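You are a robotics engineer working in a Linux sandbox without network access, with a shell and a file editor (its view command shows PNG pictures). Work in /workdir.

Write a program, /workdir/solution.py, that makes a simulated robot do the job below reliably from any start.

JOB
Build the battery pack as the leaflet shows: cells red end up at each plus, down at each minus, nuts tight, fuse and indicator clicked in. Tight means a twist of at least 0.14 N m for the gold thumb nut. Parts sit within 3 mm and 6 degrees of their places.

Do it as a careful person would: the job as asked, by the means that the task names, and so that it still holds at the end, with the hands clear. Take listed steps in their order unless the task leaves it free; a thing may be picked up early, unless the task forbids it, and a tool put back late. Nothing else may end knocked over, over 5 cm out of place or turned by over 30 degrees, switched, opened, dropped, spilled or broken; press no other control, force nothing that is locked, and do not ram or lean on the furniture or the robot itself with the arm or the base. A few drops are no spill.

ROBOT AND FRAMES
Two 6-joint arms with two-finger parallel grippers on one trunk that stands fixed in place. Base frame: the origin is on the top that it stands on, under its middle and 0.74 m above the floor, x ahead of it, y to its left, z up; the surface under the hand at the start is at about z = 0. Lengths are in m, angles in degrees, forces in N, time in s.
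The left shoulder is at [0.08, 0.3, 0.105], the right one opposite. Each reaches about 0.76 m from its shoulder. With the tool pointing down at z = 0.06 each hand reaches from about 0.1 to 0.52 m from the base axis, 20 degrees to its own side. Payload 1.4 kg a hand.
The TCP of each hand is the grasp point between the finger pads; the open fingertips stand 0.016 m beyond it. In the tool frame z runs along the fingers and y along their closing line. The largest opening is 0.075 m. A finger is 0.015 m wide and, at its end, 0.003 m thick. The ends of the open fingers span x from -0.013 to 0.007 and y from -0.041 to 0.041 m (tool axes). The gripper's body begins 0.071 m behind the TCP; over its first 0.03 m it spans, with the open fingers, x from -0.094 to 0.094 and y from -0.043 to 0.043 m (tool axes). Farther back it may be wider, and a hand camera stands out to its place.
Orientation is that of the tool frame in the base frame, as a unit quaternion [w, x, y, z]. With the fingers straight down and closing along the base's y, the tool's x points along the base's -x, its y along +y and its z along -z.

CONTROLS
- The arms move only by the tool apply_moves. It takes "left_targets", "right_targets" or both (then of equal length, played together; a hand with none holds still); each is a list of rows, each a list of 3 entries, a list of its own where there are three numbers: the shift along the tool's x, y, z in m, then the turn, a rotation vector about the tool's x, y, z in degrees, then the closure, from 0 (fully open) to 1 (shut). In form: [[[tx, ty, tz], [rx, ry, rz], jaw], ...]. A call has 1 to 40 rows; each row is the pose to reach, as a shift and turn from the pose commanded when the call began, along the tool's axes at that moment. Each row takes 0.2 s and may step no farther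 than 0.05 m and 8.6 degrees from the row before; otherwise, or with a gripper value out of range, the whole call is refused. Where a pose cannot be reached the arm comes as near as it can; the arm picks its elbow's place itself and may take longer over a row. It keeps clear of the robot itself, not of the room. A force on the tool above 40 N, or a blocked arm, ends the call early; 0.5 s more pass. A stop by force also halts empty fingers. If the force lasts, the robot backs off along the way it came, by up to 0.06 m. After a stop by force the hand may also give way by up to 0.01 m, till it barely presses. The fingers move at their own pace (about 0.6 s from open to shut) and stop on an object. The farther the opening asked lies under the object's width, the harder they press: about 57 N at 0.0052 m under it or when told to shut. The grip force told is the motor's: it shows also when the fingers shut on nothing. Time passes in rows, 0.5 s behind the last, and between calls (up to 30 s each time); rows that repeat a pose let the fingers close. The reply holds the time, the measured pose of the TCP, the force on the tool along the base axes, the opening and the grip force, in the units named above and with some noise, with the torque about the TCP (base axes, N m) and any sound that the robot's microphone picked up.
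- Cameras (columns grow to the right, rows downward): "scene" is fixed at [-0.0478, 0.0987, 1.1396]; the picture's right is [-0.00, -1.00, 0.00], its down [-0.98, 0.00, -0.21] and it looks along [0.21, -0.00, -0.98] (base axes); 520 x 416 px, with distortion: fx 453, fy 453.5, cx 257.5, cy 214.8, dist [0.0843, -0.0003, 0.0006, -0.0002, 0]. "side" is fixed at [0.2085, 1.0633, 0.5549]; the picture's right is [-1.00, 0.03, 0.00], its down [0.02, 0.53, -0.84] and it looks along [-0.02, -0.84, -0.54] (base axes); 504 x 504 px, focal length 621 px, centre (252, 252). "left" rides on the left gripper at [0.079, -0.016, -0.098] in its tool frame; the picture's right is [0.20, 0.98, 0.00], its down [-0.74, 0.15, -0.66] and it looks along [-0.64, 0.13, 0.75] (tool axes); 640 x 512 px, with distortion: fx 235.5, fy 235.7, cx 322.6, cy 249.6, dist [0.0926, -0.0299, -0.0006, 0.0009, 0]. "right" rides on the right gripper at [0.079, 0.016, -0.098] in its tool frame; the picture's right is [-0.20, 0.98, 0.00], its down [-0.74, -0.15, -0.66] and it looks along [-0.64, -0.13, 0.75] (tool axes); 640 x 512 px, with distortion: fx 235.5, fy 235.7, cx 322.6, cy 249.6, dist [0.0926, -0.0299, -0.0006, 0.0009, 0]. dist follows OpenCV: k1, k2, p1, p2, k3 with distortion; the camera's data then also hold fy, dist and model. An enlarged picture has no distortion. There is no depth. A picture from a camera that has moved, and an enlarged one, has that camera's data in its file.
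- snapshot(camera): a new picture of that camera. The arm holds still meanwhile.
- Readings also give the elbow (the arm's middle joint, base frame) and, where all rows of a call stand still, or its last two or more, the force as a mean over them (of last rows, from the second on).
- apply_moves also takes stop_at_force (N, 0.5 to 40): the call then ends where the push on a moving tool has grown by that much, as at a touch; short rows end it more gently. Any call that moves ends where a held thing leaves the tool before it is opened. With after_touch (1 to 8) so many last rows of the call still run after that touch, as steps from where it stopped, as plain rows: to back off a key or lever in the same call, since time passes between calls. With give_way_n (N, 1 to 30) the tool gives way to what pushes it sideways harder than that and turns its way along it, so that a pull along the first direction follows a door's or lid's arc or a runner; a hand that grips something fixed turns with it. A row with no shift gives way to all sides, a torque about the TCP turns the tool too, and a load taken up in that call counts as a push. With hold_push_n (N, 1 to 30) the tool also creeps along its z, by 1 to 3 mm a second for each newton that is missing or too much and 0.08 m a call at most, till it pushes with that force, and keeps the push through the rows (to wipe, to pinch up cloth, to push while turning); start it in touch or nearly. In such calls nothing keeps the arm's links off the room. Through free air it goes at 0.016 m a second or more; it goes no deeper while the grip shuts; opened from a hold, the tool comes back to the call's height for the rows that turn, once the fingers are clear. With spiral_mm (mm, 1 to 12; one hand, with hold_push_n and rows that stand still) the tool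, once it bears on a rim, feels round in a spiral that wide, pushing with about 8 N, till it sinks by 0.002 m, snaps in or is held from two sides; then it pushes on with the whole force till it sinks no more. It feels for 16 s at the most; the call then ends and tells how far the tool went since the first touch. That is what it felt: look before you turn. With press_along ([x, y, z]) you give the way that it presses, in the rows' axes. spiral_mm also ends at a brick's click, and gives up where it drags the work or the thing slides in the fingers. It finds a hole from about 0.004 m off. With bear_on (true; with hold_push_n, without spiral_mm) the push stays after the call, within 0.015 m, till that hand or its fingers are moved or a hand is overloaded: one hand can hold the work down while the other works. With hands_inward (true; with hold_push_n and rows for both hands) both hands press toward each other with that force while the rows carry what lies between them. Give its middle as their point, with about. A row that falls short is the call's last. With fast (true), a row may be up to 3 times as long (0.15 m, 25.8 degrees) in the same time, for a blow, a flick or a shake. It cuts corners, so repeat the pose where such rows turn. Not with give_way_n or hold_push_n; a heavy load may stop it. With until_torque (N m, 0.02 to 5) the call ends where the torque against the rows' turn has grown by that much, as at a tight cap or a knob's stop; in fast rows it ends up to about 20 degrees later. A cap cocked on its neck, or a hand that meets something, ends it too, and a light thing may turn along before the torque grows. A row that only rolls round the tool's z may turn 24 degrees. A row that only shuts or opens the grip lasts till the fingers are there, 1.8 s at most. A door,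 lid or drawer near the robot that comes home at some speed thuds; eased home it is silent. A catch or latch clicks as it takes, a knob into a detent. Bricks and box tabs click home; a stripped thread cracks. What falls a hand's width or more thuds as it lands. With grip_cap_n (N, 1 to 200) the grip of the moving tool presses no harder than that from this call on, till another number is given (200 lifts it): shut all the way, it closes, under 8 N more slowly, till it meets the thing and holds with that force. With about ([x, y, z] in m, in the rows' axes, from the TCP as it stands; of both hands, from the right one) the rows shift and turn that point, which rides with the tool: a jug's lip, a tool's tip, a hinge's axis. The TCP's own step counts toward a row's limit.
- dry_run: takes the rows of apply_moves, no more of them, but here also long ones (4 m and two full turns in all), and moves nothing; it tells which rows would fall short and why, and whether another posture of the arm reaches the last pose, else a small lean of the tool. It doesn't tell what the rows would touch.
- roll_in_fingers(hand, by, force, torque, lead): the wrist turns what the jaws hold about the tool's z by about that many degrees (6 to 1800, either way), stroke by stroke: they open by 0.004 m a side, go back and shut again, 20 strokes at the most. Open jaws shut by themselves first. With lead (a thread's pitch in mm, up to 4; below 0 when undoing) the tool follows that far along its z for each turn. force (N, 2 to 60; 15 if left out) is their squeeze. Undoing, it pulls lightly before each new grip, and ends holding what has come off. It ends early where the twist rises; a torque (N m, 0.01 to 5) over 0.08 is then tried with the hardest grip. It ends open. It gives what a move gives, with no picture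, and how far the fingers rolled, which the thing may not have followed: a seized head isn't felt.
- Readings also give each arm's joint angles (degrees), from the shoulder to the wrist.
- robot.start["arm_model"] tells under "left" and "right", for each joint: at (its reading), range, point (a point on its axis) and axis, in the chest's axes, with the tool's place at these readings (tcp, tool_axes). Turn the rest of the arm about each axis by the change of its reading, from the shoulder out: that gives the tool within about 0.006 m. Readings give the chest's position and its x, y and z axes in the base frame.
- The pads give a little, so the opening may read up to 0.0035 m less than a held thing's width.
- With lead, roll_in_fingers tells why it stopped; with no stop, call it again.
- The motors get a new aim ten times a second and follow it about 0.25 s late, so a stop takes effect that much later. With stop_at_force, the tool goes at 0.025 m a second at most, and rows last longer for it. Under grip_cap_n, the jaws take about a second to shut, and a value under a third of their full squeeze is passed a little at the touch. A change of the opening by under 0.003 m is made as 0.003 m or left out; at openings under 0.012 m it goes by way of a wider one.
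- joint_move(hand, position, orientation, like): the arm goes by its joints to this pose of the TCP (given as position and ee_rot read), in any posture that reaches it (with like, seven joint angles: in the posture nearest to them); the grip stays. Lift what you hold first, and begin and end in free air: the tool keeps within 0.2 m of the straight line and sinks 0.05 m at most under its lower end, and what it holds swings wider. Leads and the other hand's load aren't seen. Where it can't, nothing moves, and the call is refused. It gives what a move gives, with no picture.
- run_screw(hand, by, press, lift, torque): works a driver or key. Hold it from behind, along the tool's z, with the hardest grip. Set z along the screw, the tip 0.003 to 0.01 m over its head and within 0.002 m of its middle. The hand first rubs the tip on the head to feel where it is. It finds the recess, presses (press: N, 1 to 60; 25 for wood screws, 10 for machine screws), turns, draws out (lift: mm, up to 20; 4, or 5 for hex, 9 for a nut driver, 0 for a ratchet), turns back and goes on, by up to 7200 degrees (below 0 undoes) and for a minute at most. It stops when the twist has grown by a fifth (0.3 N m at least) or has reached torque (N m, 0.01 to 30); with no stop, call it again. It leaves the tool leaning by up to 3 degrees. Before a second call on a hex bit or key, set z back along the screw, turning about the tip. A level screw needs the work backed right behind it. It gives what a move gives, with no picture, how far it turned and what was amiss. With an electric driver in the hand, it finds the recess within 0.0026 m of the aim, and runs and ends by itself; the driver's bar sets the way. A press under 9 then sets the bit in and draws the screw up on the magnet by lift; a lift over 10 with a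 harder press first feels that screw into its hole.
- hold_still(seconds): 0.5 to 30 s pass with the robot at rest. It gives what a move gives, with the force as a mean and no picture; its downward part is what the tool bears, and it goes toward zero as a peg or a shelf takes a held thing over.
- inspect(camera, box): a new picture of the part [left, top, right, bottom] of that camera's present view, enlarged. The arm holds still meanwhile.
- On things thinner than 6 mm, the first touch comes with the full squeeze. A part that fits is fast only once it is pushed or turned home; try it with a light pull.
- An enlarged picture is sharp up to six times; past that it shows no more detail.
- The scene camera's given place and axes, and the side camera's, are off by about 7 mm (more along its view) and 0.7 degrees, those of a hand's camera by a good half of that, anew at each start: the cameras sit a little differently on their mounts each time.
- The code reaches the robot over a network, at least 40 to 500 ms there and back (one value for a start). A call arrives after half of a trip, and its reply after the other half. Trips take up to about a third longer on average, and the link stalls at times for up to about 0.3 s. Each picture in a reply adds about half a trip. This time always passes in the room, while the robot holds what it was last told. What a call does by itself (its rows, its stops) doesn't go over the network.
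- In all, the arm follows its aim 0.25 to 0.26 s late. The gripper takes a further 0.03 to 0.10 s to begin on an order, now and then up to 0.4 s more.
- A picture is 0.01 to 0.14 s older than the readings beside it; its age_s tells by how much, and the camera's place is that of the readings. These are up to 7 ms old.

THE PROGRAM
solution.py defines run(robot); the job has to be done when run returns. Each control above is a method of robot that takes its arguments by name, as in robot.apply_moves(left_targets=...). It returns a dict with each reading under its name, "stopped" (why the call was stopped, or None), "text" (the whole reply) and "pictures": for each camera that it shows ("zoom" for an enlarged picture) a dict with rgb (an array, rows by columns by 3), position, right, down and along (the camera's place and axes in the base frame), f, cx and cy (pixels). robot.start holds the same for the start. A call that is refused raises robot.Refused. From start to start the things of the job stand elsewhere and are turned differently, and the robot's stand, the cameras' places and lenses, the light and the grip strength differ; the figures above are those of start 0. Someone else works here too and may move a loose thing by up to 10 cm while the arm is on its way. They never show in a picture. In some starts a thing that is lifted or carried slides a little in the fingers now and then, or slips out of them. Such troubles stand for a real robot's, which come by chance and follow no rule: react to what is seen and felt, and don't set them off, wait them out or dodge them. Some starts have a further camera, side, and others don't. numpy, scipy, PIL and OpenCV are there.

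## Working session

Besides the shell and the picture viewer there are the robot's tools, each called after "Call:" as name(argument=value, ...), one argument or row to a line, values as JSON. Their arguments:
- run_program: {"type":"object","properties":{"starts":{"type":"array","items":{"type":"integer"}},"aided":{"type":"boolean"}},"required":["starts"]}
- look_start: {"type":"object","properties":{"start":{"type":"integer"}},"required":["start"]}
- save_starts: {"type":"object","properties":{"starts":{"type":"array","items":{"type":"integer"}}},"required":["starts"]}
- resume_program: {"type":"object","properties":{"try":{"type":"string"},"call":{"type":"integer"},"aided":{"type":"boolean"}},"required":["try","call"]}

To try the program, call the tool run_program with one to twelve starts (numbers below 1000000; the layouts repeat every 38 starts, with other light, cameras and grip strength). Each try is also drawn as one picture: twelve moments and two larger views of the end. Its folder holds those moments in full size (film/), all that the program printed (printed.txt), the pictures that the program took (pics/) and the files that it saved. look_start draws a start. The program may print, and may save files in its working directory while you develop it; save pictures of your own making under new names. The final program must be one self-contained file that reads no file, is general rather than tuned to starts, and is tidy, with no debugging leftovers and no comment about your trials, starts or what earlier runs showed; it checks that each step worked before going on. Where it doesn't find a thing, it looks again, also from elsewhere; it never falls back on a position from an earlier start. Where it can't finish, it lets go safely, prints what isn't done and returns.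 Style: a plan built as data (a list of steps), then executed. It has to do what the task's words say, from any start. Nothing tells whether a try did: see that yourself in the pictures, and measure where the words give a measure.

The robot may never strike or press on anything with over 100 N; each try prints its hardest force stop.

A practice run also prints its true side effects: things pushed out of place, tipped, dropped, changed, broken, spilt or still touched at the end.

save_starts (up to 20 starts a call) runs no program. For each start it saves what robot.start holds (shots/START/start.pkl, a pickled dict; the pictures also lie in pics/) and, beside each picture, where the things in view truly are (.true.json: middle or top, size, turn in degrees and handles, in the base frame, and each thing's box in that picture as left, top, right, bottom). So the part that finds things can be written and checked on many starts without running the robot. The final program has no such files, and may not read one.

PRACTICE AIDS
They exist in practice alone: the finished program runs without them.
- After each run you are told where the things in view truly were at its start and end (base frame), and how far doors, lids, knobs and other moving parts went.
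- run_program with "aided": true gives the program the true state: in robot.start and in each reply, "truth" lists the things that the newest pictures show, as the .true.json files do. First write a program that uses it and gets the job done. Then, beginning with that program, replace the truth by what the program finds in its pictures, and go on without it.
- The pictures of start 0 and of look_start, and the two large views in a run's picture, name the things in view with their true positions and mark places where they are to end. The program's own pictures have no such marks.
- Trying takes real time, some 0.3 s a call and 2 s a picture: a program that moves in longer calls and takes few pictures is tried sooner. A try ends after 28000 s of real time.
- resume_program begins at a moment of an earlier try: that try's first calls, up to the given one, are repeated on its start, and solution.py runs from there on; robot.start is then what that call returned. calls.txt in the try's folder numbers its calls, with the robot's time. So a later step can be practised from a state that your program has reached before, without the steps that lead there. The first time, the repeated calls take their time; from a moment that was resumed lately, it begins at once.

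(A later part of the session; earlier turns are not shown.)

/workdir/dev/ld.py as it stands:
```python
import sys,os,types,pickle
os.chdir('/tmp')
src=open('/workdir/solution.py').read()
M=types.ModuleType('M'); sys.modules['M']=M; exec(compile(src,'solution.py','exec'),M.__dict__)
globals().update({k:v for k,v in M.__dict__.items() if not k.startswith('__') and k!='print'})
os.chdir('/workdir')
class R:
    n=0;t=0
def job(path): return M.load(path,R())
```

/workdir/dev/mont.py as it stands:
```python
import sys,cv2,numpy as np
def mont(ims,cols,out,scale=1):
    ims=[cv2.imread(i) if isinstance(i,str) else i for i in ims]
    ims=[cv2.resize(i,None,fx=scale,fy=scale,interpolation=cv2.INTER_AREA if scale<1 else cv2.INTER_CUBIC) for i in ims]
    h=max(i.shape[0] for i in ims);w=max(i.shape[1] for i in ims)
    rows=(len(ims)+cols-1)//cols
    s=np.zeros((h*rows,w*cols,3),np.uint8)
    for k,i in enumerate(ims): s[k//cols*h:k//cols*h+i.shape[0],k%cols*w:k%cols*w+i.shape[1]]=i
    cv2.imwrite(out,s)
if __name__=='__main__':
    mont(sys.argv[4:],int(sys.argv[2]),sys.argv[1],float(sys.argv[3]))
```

```bash
cd /workdir; cat src/e_arm.py src/f_bench.py
```

```text
import contextlib
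import re

from d_belief import *

# -------------------------------------------------------------------- arms

ROW_SHIFT, ROW_TURN, ROWS_PER_CALL = 0.045, 8.2, 40
BAR = 7
LINK_RADII = [0.042, 0.036, 0.034]
STIFFNESS = np.array([80, 80, 80, 10, 10, 10])


class Trouble(Exception):
    """A step did not go as it should."""


class Slipped(Trouble):
    """What the fingers held has left them."""


class Arm(Linkage):
    limbs_at = limbs_shape = None

    def __init__(self, robot, belief, side):
        start = robot.start
        super().__init__(belief, Chain(start["arm_model"][side], np.array(start["chest position"])))
        self.robot, self.side = robot, side
        self.camera = Body(belief, CAMERA_MOUNTS[side], spread_of(4.0, 0.45), self)
        self.held, self.grip = None, None
        self.trim = np.zeros(6)
        self.barred = []
        self.read(start)
        self.aim, self.aim_known = self.chain.tool(self.q), False
        self.jaw = float(np.clip(1 - self.width / FULL_OPENING, 0, 1))

    def read(self, reply):
        w, x, y, z = reply[self.side + "_ee_rot"]
        T = pose(reply[self.side + "_position"], Rotation.from_quat([x, y, z, w]).as_matrix())
        self.moved_to(self.chain.solve(T))
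        self.width = reply[self.side + "_gripper_width"]
        self.force = np.array(reply[self.side + "_force"], float)
        self.torque = np.array(reply[self.side + "_torque"], float)
        self.reply = reply

    @property
    def opening(self):
        return int(round(self.width / MM))

    def grip_now(self):
        """The grip on the held part, as it was last seen."""
        return Grip(inv(self.held.T), self.grip.width, self.grip.depth, self.grip.cost, self.grip.rough)

    def limbs(self):
        """The upper arm, forearm and wrist as a shape in the base frame."""
        if self.limbs_at is not self.q:
            joints = self.posture(self.q)[0]
            ball = np.vstack([ring(0, 0, 0, 1, 6), ring(0, 0, 0.8, 0.6, 3), ring(0, 0, -0.8, 0.6, 3, 60)])
            self.limbs_at, self.limbs_shape = self.q, Shape(
                Solid(np.vstack([a + r * ball, b + r * ball]) / MM, "none") for a, b, r in zip(joints, joints[1:], LINK_RADII))
        return self.limbs_shape

    def rows(self, aims):
        back = inv(self.aim)
        return [[D[:3, 3].tolist(), np.degrees(vec_of(D[:3, :3])).tolist(), self.jaw] for D in (back @ T for T in aims)]

    def spaced(self, aims, stretch):
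        """The aims, with more between any that are farther apart than a row may step."""
        spaced = [self.aim]
        for aim in aims:
            far, turn = gap(spaced[-1], aim)
            count = int(max(far / 0.049, turn / 8.5) / stretch) + 1
            spaced += [blend(spaced[-1], aim, k / count) for k in range(1, count)] + [aim]
        return spaced[1:]

    def in_one_call(self, aims):
        """How many of the aims one call can take."""
        count = 1
        while count < min(len(aims), ROWS_PER_CALL) and gap(self.aim, aims[count])[1] < 150:
            count += 1
        return count

    def follow(self, aims, **options):
        """Command the motors through poses, one a row."""
        aims = self.spaced(aims, 3 if options.get("fast") else 1)
        while aims:
            count = self.in_one_call(aims)
            reply = self.robot.apply_moves(**{self.side + "_targets": self.rows(aims[:count])}, **options)
            self.read(reply)
            self.aim, aims = aims[count - 1], aims[count:]
            short = [text for key, text in reply.items() if "out of reach" in key]
            if short:
                self.barred.append(self.q)
            if reply["stopped"] or short:
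                self.aim, self.aim_known = self.chain.tool(self.q + self.trim * bool(short)), False
                why = reply["stopped"] or short[0]
                raise (Slipped if "left the tool" in why else Trouble)(f"the {self.side} arm was stopped: {why}")

    def rehearse(self, aims):
        """What the robot says to the aims, without moving."""
        return self.robot.dry_run(**{self.side + "_targets": self.rows(aims)})["text"]

    def balks_at(self, aims):
        """The readings, away from here, at which the robot would fall short of the aims."""
        short = re.search(r"short: row ([\d, ]+)", self.rehearse(aims))
        readings = [self.chain.solve(aims[int(row) - 1]) for row in re.findall(r"\d+", short.group(1) if short else "")]
        return [q for q in readings if np.abs(q - self.q).max() > BAR]

    def take_aim(self):
        """In free air: make sure of the pose that the motors aim at, if the robot lets the arm go there."""
        if not self.aim_known:
            limits = self.chain.limits
            T = self.chain.tool(np.clip(self.q, limits[:, 0] + 1, limits[:, 1] - 1))
            x, y, z, w = Rotation.from_matrix(T[:3, :3]).as_quat()
            with contextlib.suppress(self.robot.Refused):
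                self.read(self.robot.joint_move(hand=self.side, position=T[:3, 3].tolist(), orientation=[w, x, y, z],
                                                like=self.reply[self.side + "_joint angles"]))
                self.aim, self.aim_known, self.trim = T, True, np.zeros(6)

    def aim_for(self, T, push=0):
        """The pose to command for the tool to come to T, and to push down there with so many newtons."""
        q, limits = self.readings_for(T), self.chain.limits
        if push:
            q = q + self.lean(q, np.zeros(3), push)
        return self.chain.tool(np.clip(q + self.trim, limits[:, 0] + 0.3, limits[:, 1] - 0.3))

    def line(self, aim, step):
        far, turn = gap(self.aim, aim)
        count = max(math.ceil(far / step), math.ceil(turn / min(ROW_TURN, 400 * step + 1)), 1)
        return [blend(self.aim, aim, (k + 1) / count) for k in range(count)]

    def glide(self, T, step=0.012):
        """Move the tool straight to the true pose T, by that step a row."""
        self.follow(self.line(self.aim_for(T), step))

    def miss(self, T, points):
        """How far points that ride with the tool are from where they would be at T, mostly sideways."""
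        return float(np.linalg.norm((carry(self.pose, points) - carry(T, points)) * [1, 1, 0.6], axis=1).max())

    def settle(self, T, points=((0, 0, 0.01),), within=0.0005, tries=5):
        """Lean on the joints' friction till the tool is at T."""
        for _ in range(tries):
            if self.miss(T, points) < within:
                break
            self.trim = np.clip(self.trim + 0.8 * (self.readings_for(T) - self.q), -2.5, 2.5)
            self.glide(T)
        return self.miss(T, points)

    def steer(self, here, T):
        """Go on to T, making up for how far the tool is from where it should be now."""
        self.trim = np.clip(self.trim + 0.7 * (self.readings_for(here) - self.q), -2.5, 2.5)
        self.glide(T, 0.003)

    def lean(self, q, point, force):
        """How far beyond the readings q the soft joints must aim for a point of the tool to press straight down with a force."""
        places = self.chain.tool(np.vstack([q, q + 1e-3 * np.eye(6)]))[:, :3] @ np.r_[point, 1]
        return np.degrees((places[1:] - places[0]) / math.radians(1e-3) @ (-force * Z) / STIFFNESS)

    def pressing(self, T, point, force):
        return self.chain.tool(self.readings_for(T) + self.lean(self.q, point, force))

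    def bear_down(self, T, point, force):
        aim = self.pressing(T, point, force)
        self.follow(self.line(aim, 0.004) + [aim])

    def set_jaws(self, opening, **options):
        self.jaw = float(np.clip(1 - opening / FULL_OPENING, 0, 1))
        self.follow([self.aim], **options)

    def rest(self, seconds=0.5):
        self.read(self.robot.hold_still(seconds=seconds))
from scipy import ndimage

from e_arm import *

# --------------------------------------------- the bench: room and routes

FAR, ALOOF = 0.03, 0.045
JOINT_ROOM = 2.0
PARKED = np.array([-60.0, -32, 108, 80, 90, 0])
BERTHS = (0.009, 0.003, -0.003)
UPPER_ARM_RADII = np.array([46, 44, 40, 38, 36, 36, 36]) * MM
POLE = Shape([turned(0, 0, [(0, 45), (95, 45)], "none", 10),
              Solid(np.vstack([ring(0, 0, 90, 28, 8), ring(-190, 0, 620, 28, 8)]), "none")])
TURRET = Shape([Solid(np.vstack([oblong(-9, 0, 0, 58, 248), oblong(0, 0, 61, 84, 180)]), "none"), block(0, 0, 0, 5, 76, 204, "none"),
                turned(0, 0, [(0, 42), (105, 58), (140, 42)], "none", 12)])

GRID = 0.01
GROUND = np.stack(np.meshgrid(np.arange(0, 0.8, GRID), np.arange(-1, 1, GRID), [0.0], indexing="ij"), -1)[:, :, 0]


class Terrain:
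    """Heights over the ground's grid, as one obstacle."""

    def __init__(self, heights):
        free = heights[..., None] < np.arange(GRID / 2, 0.5, GRID)
        self.field = ndimage.distance_transform_edt(free, GRID) - GRID / 2
        self.half = np.array(free.shape) * GRID / 2
        self.middle = GROUND[0, 0] + self.half

    def distance(self, points, far):
        cells = ((points - GROUND[0, 0]) / GRID + [0.5, 0.5, 0]).astype(int)
        return np.minimum(self.field[tuple(np.clip(cells, 0, np.array(self.field.shape) - 1).T)], far)


def backdrop(foot):
    """The heights of a slope, like a leaflet's, that begins so far ahead."""
    return np.clip((GROUND[..., 0] - foot) * 1.63, 0, 0.27)


def ball_chain(joints, count=(7, 7, 3)):
    """Balls along an arm's upper arm, forearm and wrist: their middles and radii."""
    middles = [joints[..., k:k + 1, :] + np.linspace(0, 1, n)[:, None] * (joints[..., k + 1:k + 2, :] - joints[..., k:k + 1, :])
               for k, n in enumerate(count)]
    return np.concatenate(middles, -2), np.repeat(LINK_RADII, count)


def nearest(points, radii, obstacles):
    """For each batch of balls (first axis), its least room from the obstacles, up to FAR."""
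    room = np.full(len(points), FAR)
    low, high = points.min(1), points.max(1)
    reach = FAR + float(np.max(radii))
    for shape, T in obstacles:
        middle, half = carry(T, shape.middle), np.abs(T[:3, :3]) @ shape.half + reach
        near = ((low < middle + half) & (high > middle - half)).all(1)
        if near.any():
            d = shape.distance(carry(inv(T), points[near].reshape(-1, 3)), reach).reshape(-1, points.shape[1])
            room[near] = np.minimum(room[near], (d - radii).min(1))
    return room


def from_balls(points, radii, middles, sizes):
    d2 = (points ** 2).sum(-1)[..., None] - 2 * points @ np.swapaxes(middles, -1, -2) + (middles ** 2).sum(-1)[..., None, :]
    return ((np.sqrt(np.maximum(d2, 0)) - sizes).min(-1) - radii).min(-1)


def spread_over(T, points):
    return points @ np.swapaxes(T[:, :3, :3], 1, 2) + T[:, None, :3, 3]


class Bench:
    """The arms, the things round them, and the room between them."""

    def __init__(self, robot):
        self.robot = robot
        self.belief = Belief()
        self.arms = [Arm(robot, self.belief, side) for side in ("left", "right")]
        self.things, self.lost = [], {}
        self.clutter = Terrain(np.maximum(backdrop(0.4), 0.085 * (GROUND[..., 0] > 0.05)))
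        self.bare = np.zeros(GROUND.shape[:2], bool)
        self.berth, self.misgivings = BERTHS[0], []
        self.rng = np.random.default_rng(0)

    def other(self, arm):
        return self.arms[arm is self.arms[0]]

    def add(self, kind, T, spread):
        """A thing is found: a new one, or one that was lost."""
        for thing in reversed(self.lost):
            if thing.kind is kind:
                thing.reset(T, spread)
                self.things += [thing] + self.lost.pop(thing)
                return thing
        self.things.append(Thing(self.belief, kind, T, spread))
        return self.things[-1]

    def lose(self, thing):
        """Forget where a thing is; what is fitted to the base goes with it."""
        for arm in self.arms:
            if arm.held is thing:
                arm.held = None
        thing.step, thing.examined = None, False
        self.lost[thing] = self.pack()[1:] if thing.kind is BASE else []
        self.things = [other for other in self.things if other is not thing and other not in self.lost[thing]]

    def pack(self):
        return self.all_of(BASE) + [thing for thing in self.things if thing.step]

    def all_of(self, kind):
        return [thing for thing in self.things if thing.kind is kind]

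    def feet(self):
        return [(TURRET, arm.ends(arm.faults)[0] @ pose(arm.chain.foot)) for arm in self.arms]

    def obstacles(self, without=()):
        return [(POLE, pose()), (self.clutter, pose())] + [(thing.shape, thing.pose) for thing in self.things if thing not in without]

    def self_room(self, arm, q, skin):
        """The room between points on a tool and the robot's body or its own arm, as the robot reckons it from the readings q."""
        joints, T = arm.chain.links(q)
        points = spread_over(T, skin)
        return np.minimum(nearest(points, self.berth, [(POLE, pose())] + [(TURRET, pose(each.chain.foot)) for each in self.arms]),
                          from_balls(points[:, ::2], self.berth, ball_chain(joints)[0][:, :7], UPPER_ARM_RADII))

    def room(self, arm, q, opening, obstacles, load=None, mate=None):
        """The least room (m) round an arm at each of the readings q.

        load is the kind and pose of a part in its tool, mate the other arm's readings and opening."""
        q = np.atleast_2d(q)
        joints, T = arm.posture(q)
        skin, margins = hand_skin(arm.side, opening)
        if load is not None:
            skin = np.vstack([skin, carry(load[1], load[0].skin)])
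            margins = np.r_[margins, np.zeros(len(load[0].skin))]
        points = spread_over(T, skin)
        balls, radii = ball_chain(joints)
        rooms = [(points[..., 2] - margins).min(1), nearest(points, self.berth - 0.004, self.feet()), self.self_room(arm, q, skin)]
        rooms += [(np.abs(q - barred).max(1) - BAR) * MM for barred in arm.barred]
        if mate is not None:
            other = self.other(arm)
            its_joints, its_tool = other.posture(mate[0])
            obstacles = obstacles + [(hand_shape(other.side, mate[1]), its_tool)]
            its_balls, its_skin = ball_chain(its_joints)[0], carry(its_tool, hand_skin(other.side, mate[1])[0][::4])
            aloof = np.minimum(np.arange(len(radii)) * ALOOF / 4, ALOOF)
            rooms += [from_balls(points[:, ::4], 0, its_balls, radii + aloof), from_balls(balls, radii + aloof, its_skin, np.zeros(1)),
                      from_balls(balls, radii + ALOOF / 2, its_balls, radii)]
        rooms += [nearest(points, margins, obstacles), nearest(balls[:, 3:], radii[3:] + 0.006, obstacles)]
        return np.min(rooms, 0)

    def own_room(self, arm, q, opening):
        load = None if arm.held is None else (arm.held.kind, arm.held.T)
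        other = self.other(arm)
        return self.room(arm, q, opening, self.obstacles([arm.held]), load, (other.q, other.opening))

    def free_spots(self, kind):
        """Places on the bare table where a part may be stood."""
        spots = GROUND[1::2, 1::2][ndimage.binary_erosion(self.bare, iterations=3)[1::2, 1::2]]
        spots = spots[(spots[:, 0] > 0.1) & (spots[:, 0] < 0.47)]
        room = nearest(spots[:, None] + 0.004 * Z, np.array([kind.shape.half[:2].max() + 0.02]), self.obstacles() + self.feet())
        return spots[room > 0.02][:, :2]

    def leg(self, arm, a, b):
        """Readings at short steps from a to b."""
        T = arm.chain.tool(np.linspace(a, b, 5))
        length = sum(max(far / 0.012, turn / 4.0) for far, turn in map(gap, T, T[1:]))
        return np.linspace(a, b, math.ceil(length) + 2)

    def routes(self, start, goal):
        """Chains of readings from start to goal, the plain ones first."""
        def raised(q, by):
            return q + by * np.array([0, -1, 0.12, 0.25, 0, 0])

        lifts = (0, 3, 7, 12, 20, 30)
        for a, b in sorted(((a, b) for a in lifts for b in lifts), key=lambda ab: sum(ab) + 0.3 * abs(ab[0] - ab[1])):
            yield [start, raised(start, a), raised(goal, b), goal]
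        for _ in range(250):
            a, b = self.rng.choice(lifts, 2)
            via = start + self.rng.uniform(0.2, 0.8, 6) * (goal - start)
            via[1:4] = self.rng.uniform([-45, 70, 30], [15, 125, 85])
            first, last = (raised(q, by) + self.rng.normal(0, by / 4, 6) for q, by in ((start, a), (goal, b)))
            yield [start, first, via, last, goal]

    def route(self, arm, goal, opening, wanted=0.016):
        """Readings from here to the goal that keep clear of everything, and the room at each."""
        ends = np.array([arm.q, goal])
        tips, rooms = arm.chain.tool(ends), self.own_room(arm, ends, opening)
        legs, limits = {}, arm.chain.limits

        def slack(a, b):
            key = a.tobytes() + b.tobytes()
            if key not in legs:
                q = self.leg(arm, a, b)
                T, room = arm.chain.tool(q), self.own_room(arm, q, opening)
                way = np.linalg.norm(
                    (T[:, None, :3] - tips[:, :3]) * [0.04, 0.04, 0.04, 1], axis=(2, 3))
                need = np.minimum((np.minimum(rooms, wanted) - 0.0015 + 0.15 * way).min(1), wanted)
                legs[key] = (q, room, (room - need).min())
            return legs[key]

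        best = (-np.inf, None)
        for chain in self.routes(arm.q, goal):
            chain[1:-1] = [np.clip(q, limits[:, 0] + JOINT_ROOM, limits[:, 1] - JOINT_ROOM) if np.abs(q - end).max() > 1e-9 else end
                           for q, end in zip(chain[1:-1], [chain[0]] * (len(chain) - 3) + [chain[-1]])]
            pairs = [(a, b) for a, b in zip(chain, chain[1:]) if a is not b]
            least = np.inf
            for a, b in sorted(pairs, key=lambda ab: np.abs(ab[0] - ab[1]).max()):
                least = min(least, slack(a, b)[2])
                if least <= best[0]:
                    break
            else:
                best = (least, [slack(a, b) for a, b in pairs])
                if least >= 0:
                    break
        if best[0] < -0.007:
            raise Trouble(f"no clear way for the {arm.side} arm")
        return best[1]

    def paced(self, arm, legs):
        """The aims, one a row, along the legs of a route: close together where there is little room."""
        aims = []
        for q, room, _ in legs:
            T = arm.chain.tool(q)
            pace = np.clip(1.6 * np.minimum(room[1:], room[:-1]), 0.012, ROW_SHIFT)
            rows = np.r_[0, np.cumsum([max(far / step, turn / min(ROW_TURN, 350 * step))
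                                       for (far, turn), step in zip(map(gap, T, T[1:]), pace)])]
            share = np.interp(np.linspace(0, rows[-1], math.ceil(rows[-1] + 1e-6) + 1), rows, np.linspace(0, 1, len(q)))
            aims += list(arm.chain.tool(q[0] + np.outer(share[1:], q[-1] - q[0])))
        return aims

    def travel(self, arm, goal, opening=None):
        """Take an arm to the readings goal by a clear way that the robot agrees to."""
        arm.take_aim()
        wide = arm.opening if opening is None else int(round(opening / MM))
        wide = arm.opening if arm.held is None and wide < arm.opening - 25 else wide
        for _ in range(5):
            aims = self.paced(arm, self.route(arm, goal, wide))
            while not (balks := arm.balks_at(aims[:arm.in_one_call(aims)])):
                if opening is not None:
                    arm.jaw = float(np.clip(1 - opening / FULL_OPENING, 0, 1))
                arm.trim, count = np.zeros(6), arm.in_one_call(aims)
                arm.follow(aims[:count])
                del aims[:count]
                if not aims:
                    return
            arm.barred += balks[::3]
            if np.abs(balks[-1] - goal).max() < BAR:
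                arm.barred.append(goal)
                break
        raise Trouble(f"the robot itself is in the {arm.side} arm's way")
```

```bash
cd /workdir; cat dev/fv.py; cat dev/tail.py; grep -n "^c\?9[0-9][0-9]\b" runs/053_start61/log.txt | head -3; head -c 600 runs/053_start61/log.txt
```

```text
"""python3 dev/fv.py run state call kindindex side: rerun the finder on the picture behind f<call>.jpg"""
import sys,glob; sys.path.insert(0,'/workdir/dev')
from ld import *
import json
from PIL import Image
def picture(run,name):
    ref=cv2.imread(f'runs/{run}/{name}').astype(float)
    n=int(name[1:5])
    fs=[f for f in glob.glob(f'runs/{run}/pics/*.png') if n-5<=int(os.path.basename(f).split('_')[0])<n+400]
    f=min((np.abs(im-ref).mean(),f) for f in fs for im in [cv2.imread(f)] if im.shape==ref.shape)[1]
    p=json.load(open(f[:-3]+'json')); p['rgb']=np.array(Image.open(f).convert('RGB')); return View(p)
if __name__=='__main__':
    run,state,call,k,side=sys.argv[1:6]
    j=job(f'/workdir/runs/{run}/{state}.pkl'); kind,count,clues=INVENTORY[int(k)]
    v=picture(run,'f%04d.jpg'%int(call)); arm=j.bench.arms[side=='right']; arm.moved_to(arm.chain.solve(v.told@inv(CAMERA_MOUNTS[side])))
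    v.name=side; v.pose=arm.camera.pose
    th=j.bench.all_of(kind)[0]; print(th.pose[:3,3]); j.bench.lose(th)
    v=j.finder.prepared(v); mid,a=v.spots[clues[0][0]]; pl=v.at_height(mid,clues[0][1][2]/1000)
    print(mid,pl,a*np.linalg.norm(pl-v.pose[:3,3],axis=1)**2*1e6)
    for t in j.bench.things: print(t.kind.name, v.covered([(t.shape,t.pose,0.001)])[mid[:,1].astype(int),mid[:,0].astype(int)])
    print([s.merit for s in j.finder.sightings(v,kind,clues[0],1)]); print(arm.chain.limits,arm.chain.crook)
    h,s,val=tints(v); print(h[250,300],s[250,300],val[250,300])
# ---- development logging (not part of the final program)
import pickle,time,sys,traceback,builtins
np.set_printoptions(precision=2,suppress=True,linewidth=200)
_log=open('log.txt','w'); _R=[None]; _T0=time.time()
def log(*a): builtins.print('c%d t%.0f'%((_R[0].n,_R[0].t) if _R[0] else (0,0)),*a,file=_log,flush=True)
def print(*a):
    log('>>>',*a)
    if not str(a[0]).startswith('done'): builtins.print(*a)
KINDS=[BASE,CELL,SPACER,BRIDGE,NUT,FUSE,INDICATOR,LEAFLET,TRAY,HOLDER,REST]
class Count:
    def __init__(s,robot,n=0): s._r=robot; s.n=n; s.start=robot.start; s.Refused=robot.Refused; s.t=0
    def __getattr__(s,k):
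        f=getattr(s._r,k)
        def g(**a):
            r=f(**a); s.n+=1; s.t=r.get('t',s.t)
            odd={} if k=='dry_run' else {k:v for k,v in r.items() if not k.startswith(('left_','right_','chest','t','pictures','left joints','right joints','stopped','zoom')) and 'times; it' not in k and 'so far' not in k}
            if odd or r.get('stopped'): log('   !!',k,odd,r.get('stopped'))
            return r
        return g
def save(obj,robot,path):
    class P(pickle.Pickler):
        def persistent_id(_,o):
            if o is robot: return 'robot'
            for i,k in enumerate(KINDS):
                if o is k: return ('k',i)
                if o is k.shape: return ('s',i)
            if isinstance(o,type) and globals().get(o.__name__) is o: return ('c',o.__name__)
    P(open(path,'wb')).dump((obj,robot.n))
def load(path,robot):
    class P(pickle.Unpickler):
        def persistent_load(_,p): return robot if p=='robot' else globals()[p[1]] if p[0]=='c' else KINDS[p[1]] if p[0]=='k' else KINDS[p[1]].shape
    obj,robot.n=P(open(path,'rb')).load(); return obj
def _draw(view,shape,T,others,im,col=(0,255,0)):
    if im is None: im=np.ascontiguousarray(view.rgb[:,:,::-1])
    p=outlines(view,shape,T,others,spacing=6)[0]
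    if len(p):
      for u,v in view.pixels(carry(T,p)): cv2.circle(im,(int(round(u*8)),int(round(v*8))),6,col,-1,cv2.LINE_AA,3)
    return im
_look=Hands.look
_quiet=False
def look(s,arm,things,points=None,*more,**kw):
    if _quiet: return _look(s,arm,things,points,*more,**kw)
    e=s.eyes; side=arm.side; m=e.measure; out=[]; st={}
    def measure(v,th,d):
        before=inv(e.cameras[side].pose)@th.pose; f=m(v,th,d); now=inv(e.cameras[side].pose)@th.pose; st['v']=v; st[th]=f
        c=th.shape.middle; dd=(carry(now,c)-carry(before,c))*1000
        if th in things[:2] or th is things[-1] or f.count>=25 and (th.kind is BRIDGE or f.score<.6): out.append('%s %.2f/%d d%.1f a%.1f'%(th.kind.name[:3],f.score,f.count,np.linalg.norm(dd),gap(now,before)[1]))
        return f
    e.measure=measure
    try: r=_look(s,arm,things,points,*more,**kw)
    finally: del e.measure
    im=None; n=s.bench.robot.n
    for th in things: im=_draw(st['v'],th.shape,inv(e.cameras[side].pose)@th.pose,e.hiders_for(side,[th]),im)
    cv2.imwrite('v%04d.jpg'%n,im); log('    look',side[0],'; '.join(out))
    return r
Hands.look=look
_efit=Eyes.fit
def efit(s,view,thing,extra,riders=()):
    fit=_efit(s,view,thing,extra,riders); frame=s.relation(view,thing)
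    if riders and fit.score<.65: log('      pack %.2f/%d off %.1f'%(fit.score,fit.count,gap(frame.T,fit.T)[0]*1000))
    if fit.count>=25 and fit.score<0.6 and not riders:
        v=copy.copy(view); v.smooth=None; v.rgb=cv2.imencode('.png',view.rgb)[1]; v.arms=v.spots=None
        hid=[([x.corners for x in sh.solids],T,g) for sh,T,g in s.hiders_for(view.name,[thing])]
        pickle.dump((v.__dict__,thing.kind.name,frame.T,s.belief.spread(frame)+extra,hid,fit.score),open('m%04d_%s.pkl'%(s.robot.n,thing.kind.name[:3]),'wb'))
    return fit
Eyes.fit=efit
def _name(h):
    T=h.grip.T; return '%s%s%+d@%d'%(h.arm.side[0].upper(),'f'*int(h.grip.width<.01),round(math.degrees(math.atan2(-T[0,2]-T[1,2],-T[2,2]))),(T@[0,0,.012,1])[0 if h.grip.width==.03 else 2]*1000)
_chain=Planner.chain
def chain(s,*a):
    t=time.time(); c=_chain(s,*a); log('  plan',s.kind.name,s.thing.pose[:3,3]*1000,_name(c[0])+''.join(('~' if g.in_air else '_')+_name(t) for g,t in zip(c[1:-1:2],c[2::2])),'%.1f %.0fs'%(s.total,time.time()-t)); return c
Planner.chain=chain
Seating.note=lambda s,tag,h,x: log('   ',tag,'%.1f %.2f'%(h*1000,x*1000),'F',s.arm.force)
Screwing.note=lambda s,a,tw: log('    stroke %d h %.2f'%(a,s.height()*1000),np.array(tw),s.arm.side[0],'yaw %.1f'%math.degrees(math.atan2(s.nut.parent.pose[1,0],s.nut.parent.pose[0,0])),s.tight,'push',s.push,'tilt %.0f'%angle(s.grasp[:3,2],-Z))
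_lap=Screwing.look_at_pack
def lap(s):
    global _quiet
    _quiet=True
    try: _lap(s)
    finally: _quiet=False
Screwing.look_at_pack=lap
def _fnote(s,kind,clue,found):
    if found: log('  find',kind.name,clue[0],found[0].view.name,' '.join('%.2f@%.2f,%.2f'%(x.merit,*(x.view.pose@x.fit.T)[:2,3]) for x in found[:4]))
Finder.note=_fnote
_search=Finder.search
def search(s,views):
    new=_search(s,views); v=views[-1]; v.pose=s.eyes.cameras[v.name].pose; im=np.ascontiguousarray(v.rgb[:,:,::-1])
    for th in s.bench.things: im=_draw(v,th.shape,inv(v.pose)@th.pose,s.hiders(v,th),im)
    cv2.imwrite('f%04d.jpg'%s.bench.robot.n,im); log('  found',[t.kind.name for t in new],'missing',[k.name for k in s.missing()]); return new
Finder.search=search
_balk=Arm.balks_at
def balk(s,aims):
    r=_balk(s,aims)
    if r: log('   !! balk',s.side,len(r),r[0],s.chain.tool(r[0])[:3,3]*1000)
    return r
Arm.balks_at=balk
_cf=Eyes.check_fingers
def cf(s,arm):
    r=_cf(s,arm); log('    fingers',arm.side,r,offset(CAMERA_MOUNTS[arm.side],arm.camera.T)*([1000]*3+[57.3]*3)); return r
Eyes.check_fingers=cf
_grasp=Hands.grasp
def grasp(s,hold,thing,*a):
    _grasp(s,hold,thing,*a); log('    gripped w %.1f F %.0f'%(hold.arm.width*1000,hold.arm.reply[hold.arm.side+'_grip_force']))
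Hands.grasp=grasp
_carry=Job.carry_out
def carry_out(s,step):
    k=[x.text for x in make_plan()].index(step.text); log('STEP',k,step.text,'real %.0f'%(time.time()-_T0))
    if s.mapped: save(s,s.robot,'s%d_%d.pkl'%(k,s.robot.n))
    _carry(s,step)
Job.carry_out=carry_out
_run=run
def run(robot):
    robot=_R[0]=Count(robot)
    try: _run(robot)
    except Exception: log(traceback.format_exc()); raise
    log('END real %.0f'%(time.time()-_T0)); builtins.print('END calls',robot.n,'t',robot.t,'real %.0f'%(time.time()-_T0))
def resume(path,first,last=99):
    def go(robot):
        robot=_R[0]=Count(robot); job=load(path,robot); job.bench.clutter=job.bench.clutter
        try:
            for step in make_plan()[first:last]: job.carry_out(step); log('>>> done',step.text)
            job.clear_hands()
        except Exception: log(traceback.format_exc()); raise
    return go
536:c901 t1228     look r bas 1.00/38 d0.9 a0.1; bri 0.98/99 d0.8 a0.4; nut 0.82/94 d0.2 a0.0
537:c904 t1233     look r bas 0.63/219 d2.6 a0.3; bri 0.96/157 d0.3 a0.2; nut 0.81/94 d0.1 a0.0
538:c904 t1233     stroke 240 h 1.43 [] r yaw -108.7 False push 0 tilt 0
c0 t0 STEP 0 cell red end up at plus 1 real 0
c28 t21   find leaflet orange scene 0.98@0.50,0.03 0.98@0.50,0.03 0.98@0.50,0.03 0.98@0.50,0.03
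c28 t21   find base dark scene 0.92@0.36,-0.02 0.92@0.36,-0.02 0.92@0.36,-0.02 0.91@0.36,-0.02
c28 t21   find bridge red scene 0.89@0.43,0.25 0.89@0.43,0.25 0.89@0.43,0.25 0.88@0.43,0.25
c28 t21   find spacer yellow scene 0.91@0.37,0.24 0.91@0.37,0.24 0.91@0.37,0.24 0.85@0.37,0.24
c28 t21   find cell tray bright scene 0.79@0.40,-0.31 0.79@0.40,-0.31 0.79@0.40,-0.31 0.73@0.40,-0.31
c28 t21   find cell red scene 0.93@0.38,-0.31 0.92@0.38,-0.31 0.90@0.39,-0
```

```bash
cd /workdir; sed -n 536,625p runs/053_start61/log.txt | cut -c1-220 | head -100; sed -n '905,990p' runs/053_start61/calls.txt | cut -c1-120 | awk 'NR%1==0' | tail -45; python3 dev/mont.py view/m.png 2 1.0 runs/053_start61/v0910.jpg runs/053_start61/v0972.jpg runs/053_start61/v0975.jpg runs/053_start61/v0987.jpg
```

```text
c901 t1228     look r bas 1.00/38 d0.9 a0.1; bri 0.98/99 d0.8 a0.4; nut 0.82/94 d0.2 a0.0
c904 t1233     look r bas 0.63/219 d2.6 a0.3; bri 0.96/157 d0.3 a0.2; nut 0.81/94 d0.1 a0.0
c904 t1233     stroke 240 h 1.43 [] r yaw -108.7 False push 0 tilt 0
c905 t1235 >>> done: nut 2 on its stud
c905 t1235 STEP 10 both nuts tight real 1353
c908 t1238     look r bas 0.90/213 d0.6 a0.2; bri 0.98/205 d0.4 a0.1; nut 0.85/69 d0.1 a0.0
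c910 t1240     look r bas 0.81/163 d0.4 a0.1; bri 0.98/161 d0.1 a0.1; nut 0.82/96 d0.1 a0.1
c954 t1284       pack 0.62/333 off 4.0
c954 t1284       pack 0.50/343 off 13.1
c956 t1287       pack 0.55/315 off 13.8
c958 t1289       pack 0.64/242 off 5.0
c958 t1289       pack 0.54/265 off 13.2
c960 t1291       pack 0.54/182 off 9.2
c960 t1291       pack 0.44/194 off 2.2
c962 t1294       pack 0.53/172 off 9.5
c962 t1294       pack 0.49/180 off 1.9
c964 t1297       pack 0.56/159 off 9.3
c964 t1297       pack 0.47/180 off 2.4
c966 t1300       pack 0.62/144 off 5.6
c966 t1300       pack 0.52/165 off 11.3
c972 t1307     look r bas 1.00/44 d0.4 a0.2; bri 0.89/110 d0.5 a0.2; nut 0.82/95 d0.1 a0.0
c975 t1313       pack 0.08/414 off 3.2
c975 t1313       pack 0.28/391 off 15.9
c975 t1313     look r bas 0.06/147 d0.0 a0.0; bri 0.11/131 d0.0 a0.0; nut 0.20/42 d0.0 a0.0
c975 t1313     stroke 240 h 1.16 [0.07 0.04 0.03 0.03 0.08 0.05 0.11 0.09 0.08 0.06 0.06 0.08 0.08 0.09 0.15 0.13 0.11 0.15 0.12 0.08 0.06 0.1  0.08 0.09 0.1  0.05 0.04 0.03] r yaw -108.7 False push 0 tilt 0
c978 t1318    !! apply_moves {} stopped in row 1 (right hand): the held thing left the tool; the commanded pose is now the measured one
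c978 t1318 >>> both nuts tight: the right arm was stopped: stopped in row 1 (right hand): the held thing left the tool; the commanded pose is now the measured one
c987 t1328       pack 0.06/566 off 0.4
c987 t1328       pack 0.20/400 off 20.1
c987 t1328     look r bas 0.08/266 d0.0 a0.0; bri 0.08/192 d0.0 a0.0; nut 0.16/71 d0.0 a0.0
c987 t1328 >>> both nuts tight: the pack is not where it was
c1003 t1342   find base dark scene 0.89@0.29,-0.02 0.73@0.29,-0.02 0.73@0.29,-0.02 0.22@0.06,-0.30
c1003 t1342   found ['base'] missing []
c1007 t1361     look r bas 0.99/160 d1.8 a0.2; bri 0.99/141 d2.3 a1.5; nut 0.86/71 d0.5 a0.2
c1009 t1363     look r bas 1.00/210 d0.4 a0.1; bri 0.99/133 d0.1 a0.4; nut 0.77/96 d0.2 a0.1
c1013 t1373 >>> both nuts tight: the fingers shut to 25 mm on the nut
c1021 t1382     look r bas 0.99/165 d1.3 a1.1; bri 0.99/135 d0.7 a0.4; nut 0.83/71 d0.3 a0.1
c1023 t1384     look r bas 1.00/224 d0.1 a0.1; bri 1.00/130 d0.2 a0.1; nut 0.83/96 d0.3 a0.1
c1033 t1400     look r bas 0.97/147 d0.2 a0.0; bri 0.95/166 d0.8 a0.3; nut 0.82/94 d0.2 a0.0
c1035 t1401     look r bas 0.98/135 d1.4 a0.2; bri 0.84/115 d0.4 a0.3; nut 0.81/95 d0.4 a0.1
c1035 t1401     stroke 16 h 1.03 [-0.13 -0.03] r yaw -39.8 False push 10 tilt 0
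c1042 t1417     look l bas 0.96/310 d1.5 a0.3; bri 0.99/205 d0.3 a0.2; nut 0.94/53 d0.1 a0.0
c1044 t1418     look l bas 0.87/117 d0.3 a0.1; bri 1.00/195 d0.2 a0.3; nut 0.84/96 d0.1 a0.1
c1092 t1468     look l bas 0.92/73 d0.0 a0.0; bri 0.97/177 d0.4 a0.1; nut 0.86/92 d0.3 a0.1
c1095 t1472     look l bas 0.87/162 d0.1 a0.0; bri 0.99/196 d1.2 a0.1; nut 0.82/83 d0.3 a0.1
c1095 t1472     stroke 240 h 1.31 [ 0.    0.05  0.06  0.02  0.03  0.08  0.04  0.07  0.04  0.05  0.04  0.01  0.03  0.05  0.08  0.02  0.05  0.06  0.06 -0.02  0.04] l yaw -40.2 False push 0 tilt 0
c1102 t1487     look r bas 1.00/178 d1.6 a0.2; bri 0.99/110 d0.6 a0.1; nut 0.89/69 d0.2 a0.1
c1104 t1489     look r bas 1.00/227 d0.3 a0.1; bri 0.99/130 d0.3 a0.1; nut 0.87/95 d0.1 a0.1
c1145 t1535     look r bas 0.97/141 d0.5 a0.1; bri 1.00/132 d0.5 a0.1; nut 0.84/82 d0.3 a0.1
c1147 t1538     look r bas 0.97/226 d3.3 a0.7; bri 0.96/97 d0.8 a0.5; nut 0.80/87 d0.8 a0.3
c1147 t1538     stroke 108 h 0.68 [-0.05 -0.05  0.37  0.28  0.32  0.23  0.07 -0.07 -0.05 -0.28 -0.09  0.29  0.28  0.3   0.21  0.12  0.23] r yaw -39.2 True push 10 tilt 0
c1151 t1545     look r bas 1.00/76 d1.8 a0.4; bri 0.95/177 d0.6 a0.2; nut 0.93/76 d0.9 a0.2
c1153 t1547     look r bas 0.98/38 d0.7 a0.3; bri 0.96/164 d0.4 a0.1; nut 0.86/95 d0.6 a0.1
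c1201 t1596     look r bas 0.94/235 d0.4 a0.0; bri 0.99/142 d0.5 a0.2; nut 0.87/96 d0.7 a0.3
c1204 t1601     look r bas 1.00/35 d0.9 a0.1; bri 0.99/163 d0.9 a0.2; nut 0.86/96 d0.4 a0.1
c1204 t1601     stroke 240 h 0.39 [0.03 0.06 0.06 0.06 0.04 0.04 0.06 0.05 0.06 0.04 0.03 0.05 0.04 0.09 0.03 0.07 0.11 0.09 0.07 0.11 0.12] r yaw -39.4 False push 0 tilt 0
c1208 t1607     look r bas 0.99/181 d2.9 a0.4; bri 0.98/139 d0.4 a0.3; nut 0.86/71 d0.3 a0.1
c1210 t1609     look r bas 1.00/220 d0.5 a0.1; bri 0.99/130 d0.1 a0.0; nut 0.82/96 d0.2 a0.0
c1251 t1654     look r bas 0.94/211 d0.4 a0.1; bri 0.98/127 d0.2 a0.0; nut 0.83/81 d0.3 a0.1
c1253 t1656     look r bas 0.98/223 d3.1 a0.6; bri 0.91/96 d0.6 a0.4; nut 0.76/87 d0.4 a0.2
c1253 t1656     stroke 100 h -0.02 [-0.08 -0.01  0.42  0.23  0.31  0.26  0.2   0.05  0.11 -0.07 -0.11  0.19  0.32  0.45  0.3   0.28  0.34] r yaw -38.4 True push 10 tilt 0
c1257 t1663     look r bas 1.00/78 d1.4 a0.3; bri 0.95/176 d0.4 a0.1; nut 0.92/78 d0.5 a0.1
c1259 t1665     look r bas 1.00/38 d0.6 a0.2; bri 0.96/169 d0.4 a0.1; nut 0.83/96 d0.4 a0.1
c1333 t1739     look r bas 0.95/226 d0.2 a0.0; bri 0.98/147 d0.2 a0.1; nut 0.81/96 d0.4 a0.2
c1336 t1744     look r bas 0.89/31 d2.7 a1.0; bri 0.96/130 d2.0 a0.9; nut 0.82/84 d0.3 a0.2
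c1336 t1744     stroke 240 h -0.59 [0.04 0.05 0.08 0.08 0.07 0.07 0.12 0.08 0.09 0.09 0.09 0.09 0.07 0.07 0.07 0.11 0.14 0.08 0.09 0.14 0.07 0.13 0.11 0.11 0.1  0.09 0.11 0.14 0.16 0.09 0.16 0.17 0.16 0.2 ] r yaw -38.9 F
c1340 t1751     look r bas 0.97/196 d4.2 a0.7; bri 0.99/140 d0.4 a0.3; nut 0.85/71 d0.1 a0.0
c1342 t1753     look r bas 1.00/219 d0.3 a0.1; bri 0.99/127 d0.1 a0.0; nut 0.87/96 d0.2 a0.1
c1379 t1789     look r bas 0.95/285 d0.8 a0.2; bri 0.93/120 d0.3 a0.1; nut 0.84/83 d0.3 a0.1
c1381 t1792     look r bas 0.97/167 d2.6 a0.3; bri 0.80/137 d1.0 a0.6; nut 0.82/89 d0.8 a0.5
c1381 t1792     stroke 68 h -0.01 [0.02 0.13 0.13 0.09 0.09 0.16 0.2  0.17 0.19 0.25 0.23 0.18 0.21 0.19 0.21] r yaw -39.1 True push 10 tilt 0
c1385 t1798     look r bas 1.00/88 d1.5 a0.3; bri 0.93/171 d1.3 a0.2; nut 0.84/76 d0.3 a0.1
c1387 t1800     look r bas 1.00/43 d0.2 a0.1; bri 0.96/168 d0.4 a0.1; nut 0.84/95 d0.2 a0.1
c1465 t1877     look r bas 0.96/224 d0.2 a0.0; bri 0.99/141 d0.1 a0.1; nut 0.81/95 d0.3 a0.1
c1468 t1883       pack 0.11/212 off 3.0
c1468 t1883       pack 0.28/228 off 23.7
c1468 t1883     look r bas 0.17/24 d0.0 a0.0; bri 0.13/148 d0.0 a0.0; nut 0.00/23 d0.0 a0.0
c1468 t1883     stroke 240 h -1.05 [0.07 0.06 0.07 0.08 0.1  0.11 0.08 0.1  0.06 0.1  0.07 0.09 0.07 0.07 0.08 0.12 0.08 0.03 0.13 0.04 0.12 0.13 0.11 0.1  0.16 0.13 0.11 0.11 0.14 0.14 0.15 0.17 0.15 0.17 0.17 0.18] r y
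c1472 t1890       pack 0.07/355 off 3.0
c1472 t1890     look r bas 0.95/336 d0.4 a0.1; bri 1.00/124 d0.2 a0.2; nut 0.91/72 d0.4 a0.2
c1474 t1895     look r bas 0.81/323 d1.5 a0.3; bri 0.96/141 d0.3 a0.2; nut 0.85/62 d0.1 a0.0
c1478 t1901 >>> both nuts tight: the fingers shut to 0 mm on the nut
c1489 t1921     look l bas 0.94/196 d1.0 a0.1; bri 1.00/187 d0.3 a0.1; nut 0.93/43 d0.2 a0.1
c1491 t1924     look l bas 0.94/16 d0.0 a0.0; bri 1.00/125 d0.4 a0.1; nut 0.83/78 d0.2 a0.0
c1549 t1983     look l bas 0.94/19 d0.0 a0.0; bri 1.00/123 d0.5 a0.1; nut 0.84/73 d0.1 a0.2
c1551 t1986     look l bas 0.82/39 d1.6 a0.3; bri 0.99/140 d0.7 a0.2; nut 0.83/66 d0.4 a0.2
c1551 t1986     stroke 136 h -0.46 [-0.11  0.03  0.   -0.02  0.15  0.13  0.14  0.14  0.19  0.23  0.24  0.27  0.15  0.12  0.2   0.07  0.07  0.21  0.21  0.05  0.29  0.25  0.16  0.24  0.1   0.24] l yaw -12.4 True push 0 til
c1555 t1992     look l bas 0.91/365 d1.2 a0.2; bri 0.97/181 d0.2 a0.1; nut 0.91/52 d0.1 a0.0
c1557 t1994     look l bas 0.98/268 d0.2 a0.0; bri 0.99/190 d0.1 a0.1; nut 0.83/96 d0.1 a0.1
c1567 t2005     look l bas 0.99/342 d0.5 a0.1; bri 0.98/124 d0.1 a0.1; nut 0.85/79 d0.1 a0.0
946 1277.1 s inspect
947 1278.6 s apply_moves
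948 1278.9 s inspect
949 1280.4 s apply_moves
950 1280.7 s inspect
951 1282.2 s apply_moves
952 1282.5 s inspect
953 1284.3 s apply_moves
954 1284.7 s inspect
955 1286.7 s apply_moves
956 1287.0 s inspect
957 1288.7 s apply_moves
958 1289.1 s inspect
959 1291.3 s apply_moves
960 1291.7 s inspect
961 1294.2 s apply_moves
962 1294.5 s inspect
963 1296.9 s apply_moves
964 1297.2 s inspect
965 1299.6 s apply_moves
966 1299.9 s inspect
967 1302.3 s apply_moves
968 1302.6 s inspect
969 1304.6 s apply_moves
970 1304.9 s inspect
971 1307.4 s apply_moves
972 1307.7 s inspect
973 1310.3 s apply_moves
974 1312.7 s apply_moves
975 1313.0 s inspect
976 1316.1 s apply_moves
977 1317.1 s dry_run
978 1317.9 s apply_moves
979 1319.2 s hold_still
980 1320.4 s apply_moves
981 1321.7 s hold_still
982 1322.9 s apply_moves
983 1324.9 s apply_moves
984 1326.7 s joint_move
985 1327.0 s dry_run
986 1328.1 s apply_moves
987 1328.4 s inspect
988 1331.1 s hold_still
989 1332.2 s apply_moves
990 1333.5 s hold_still
```

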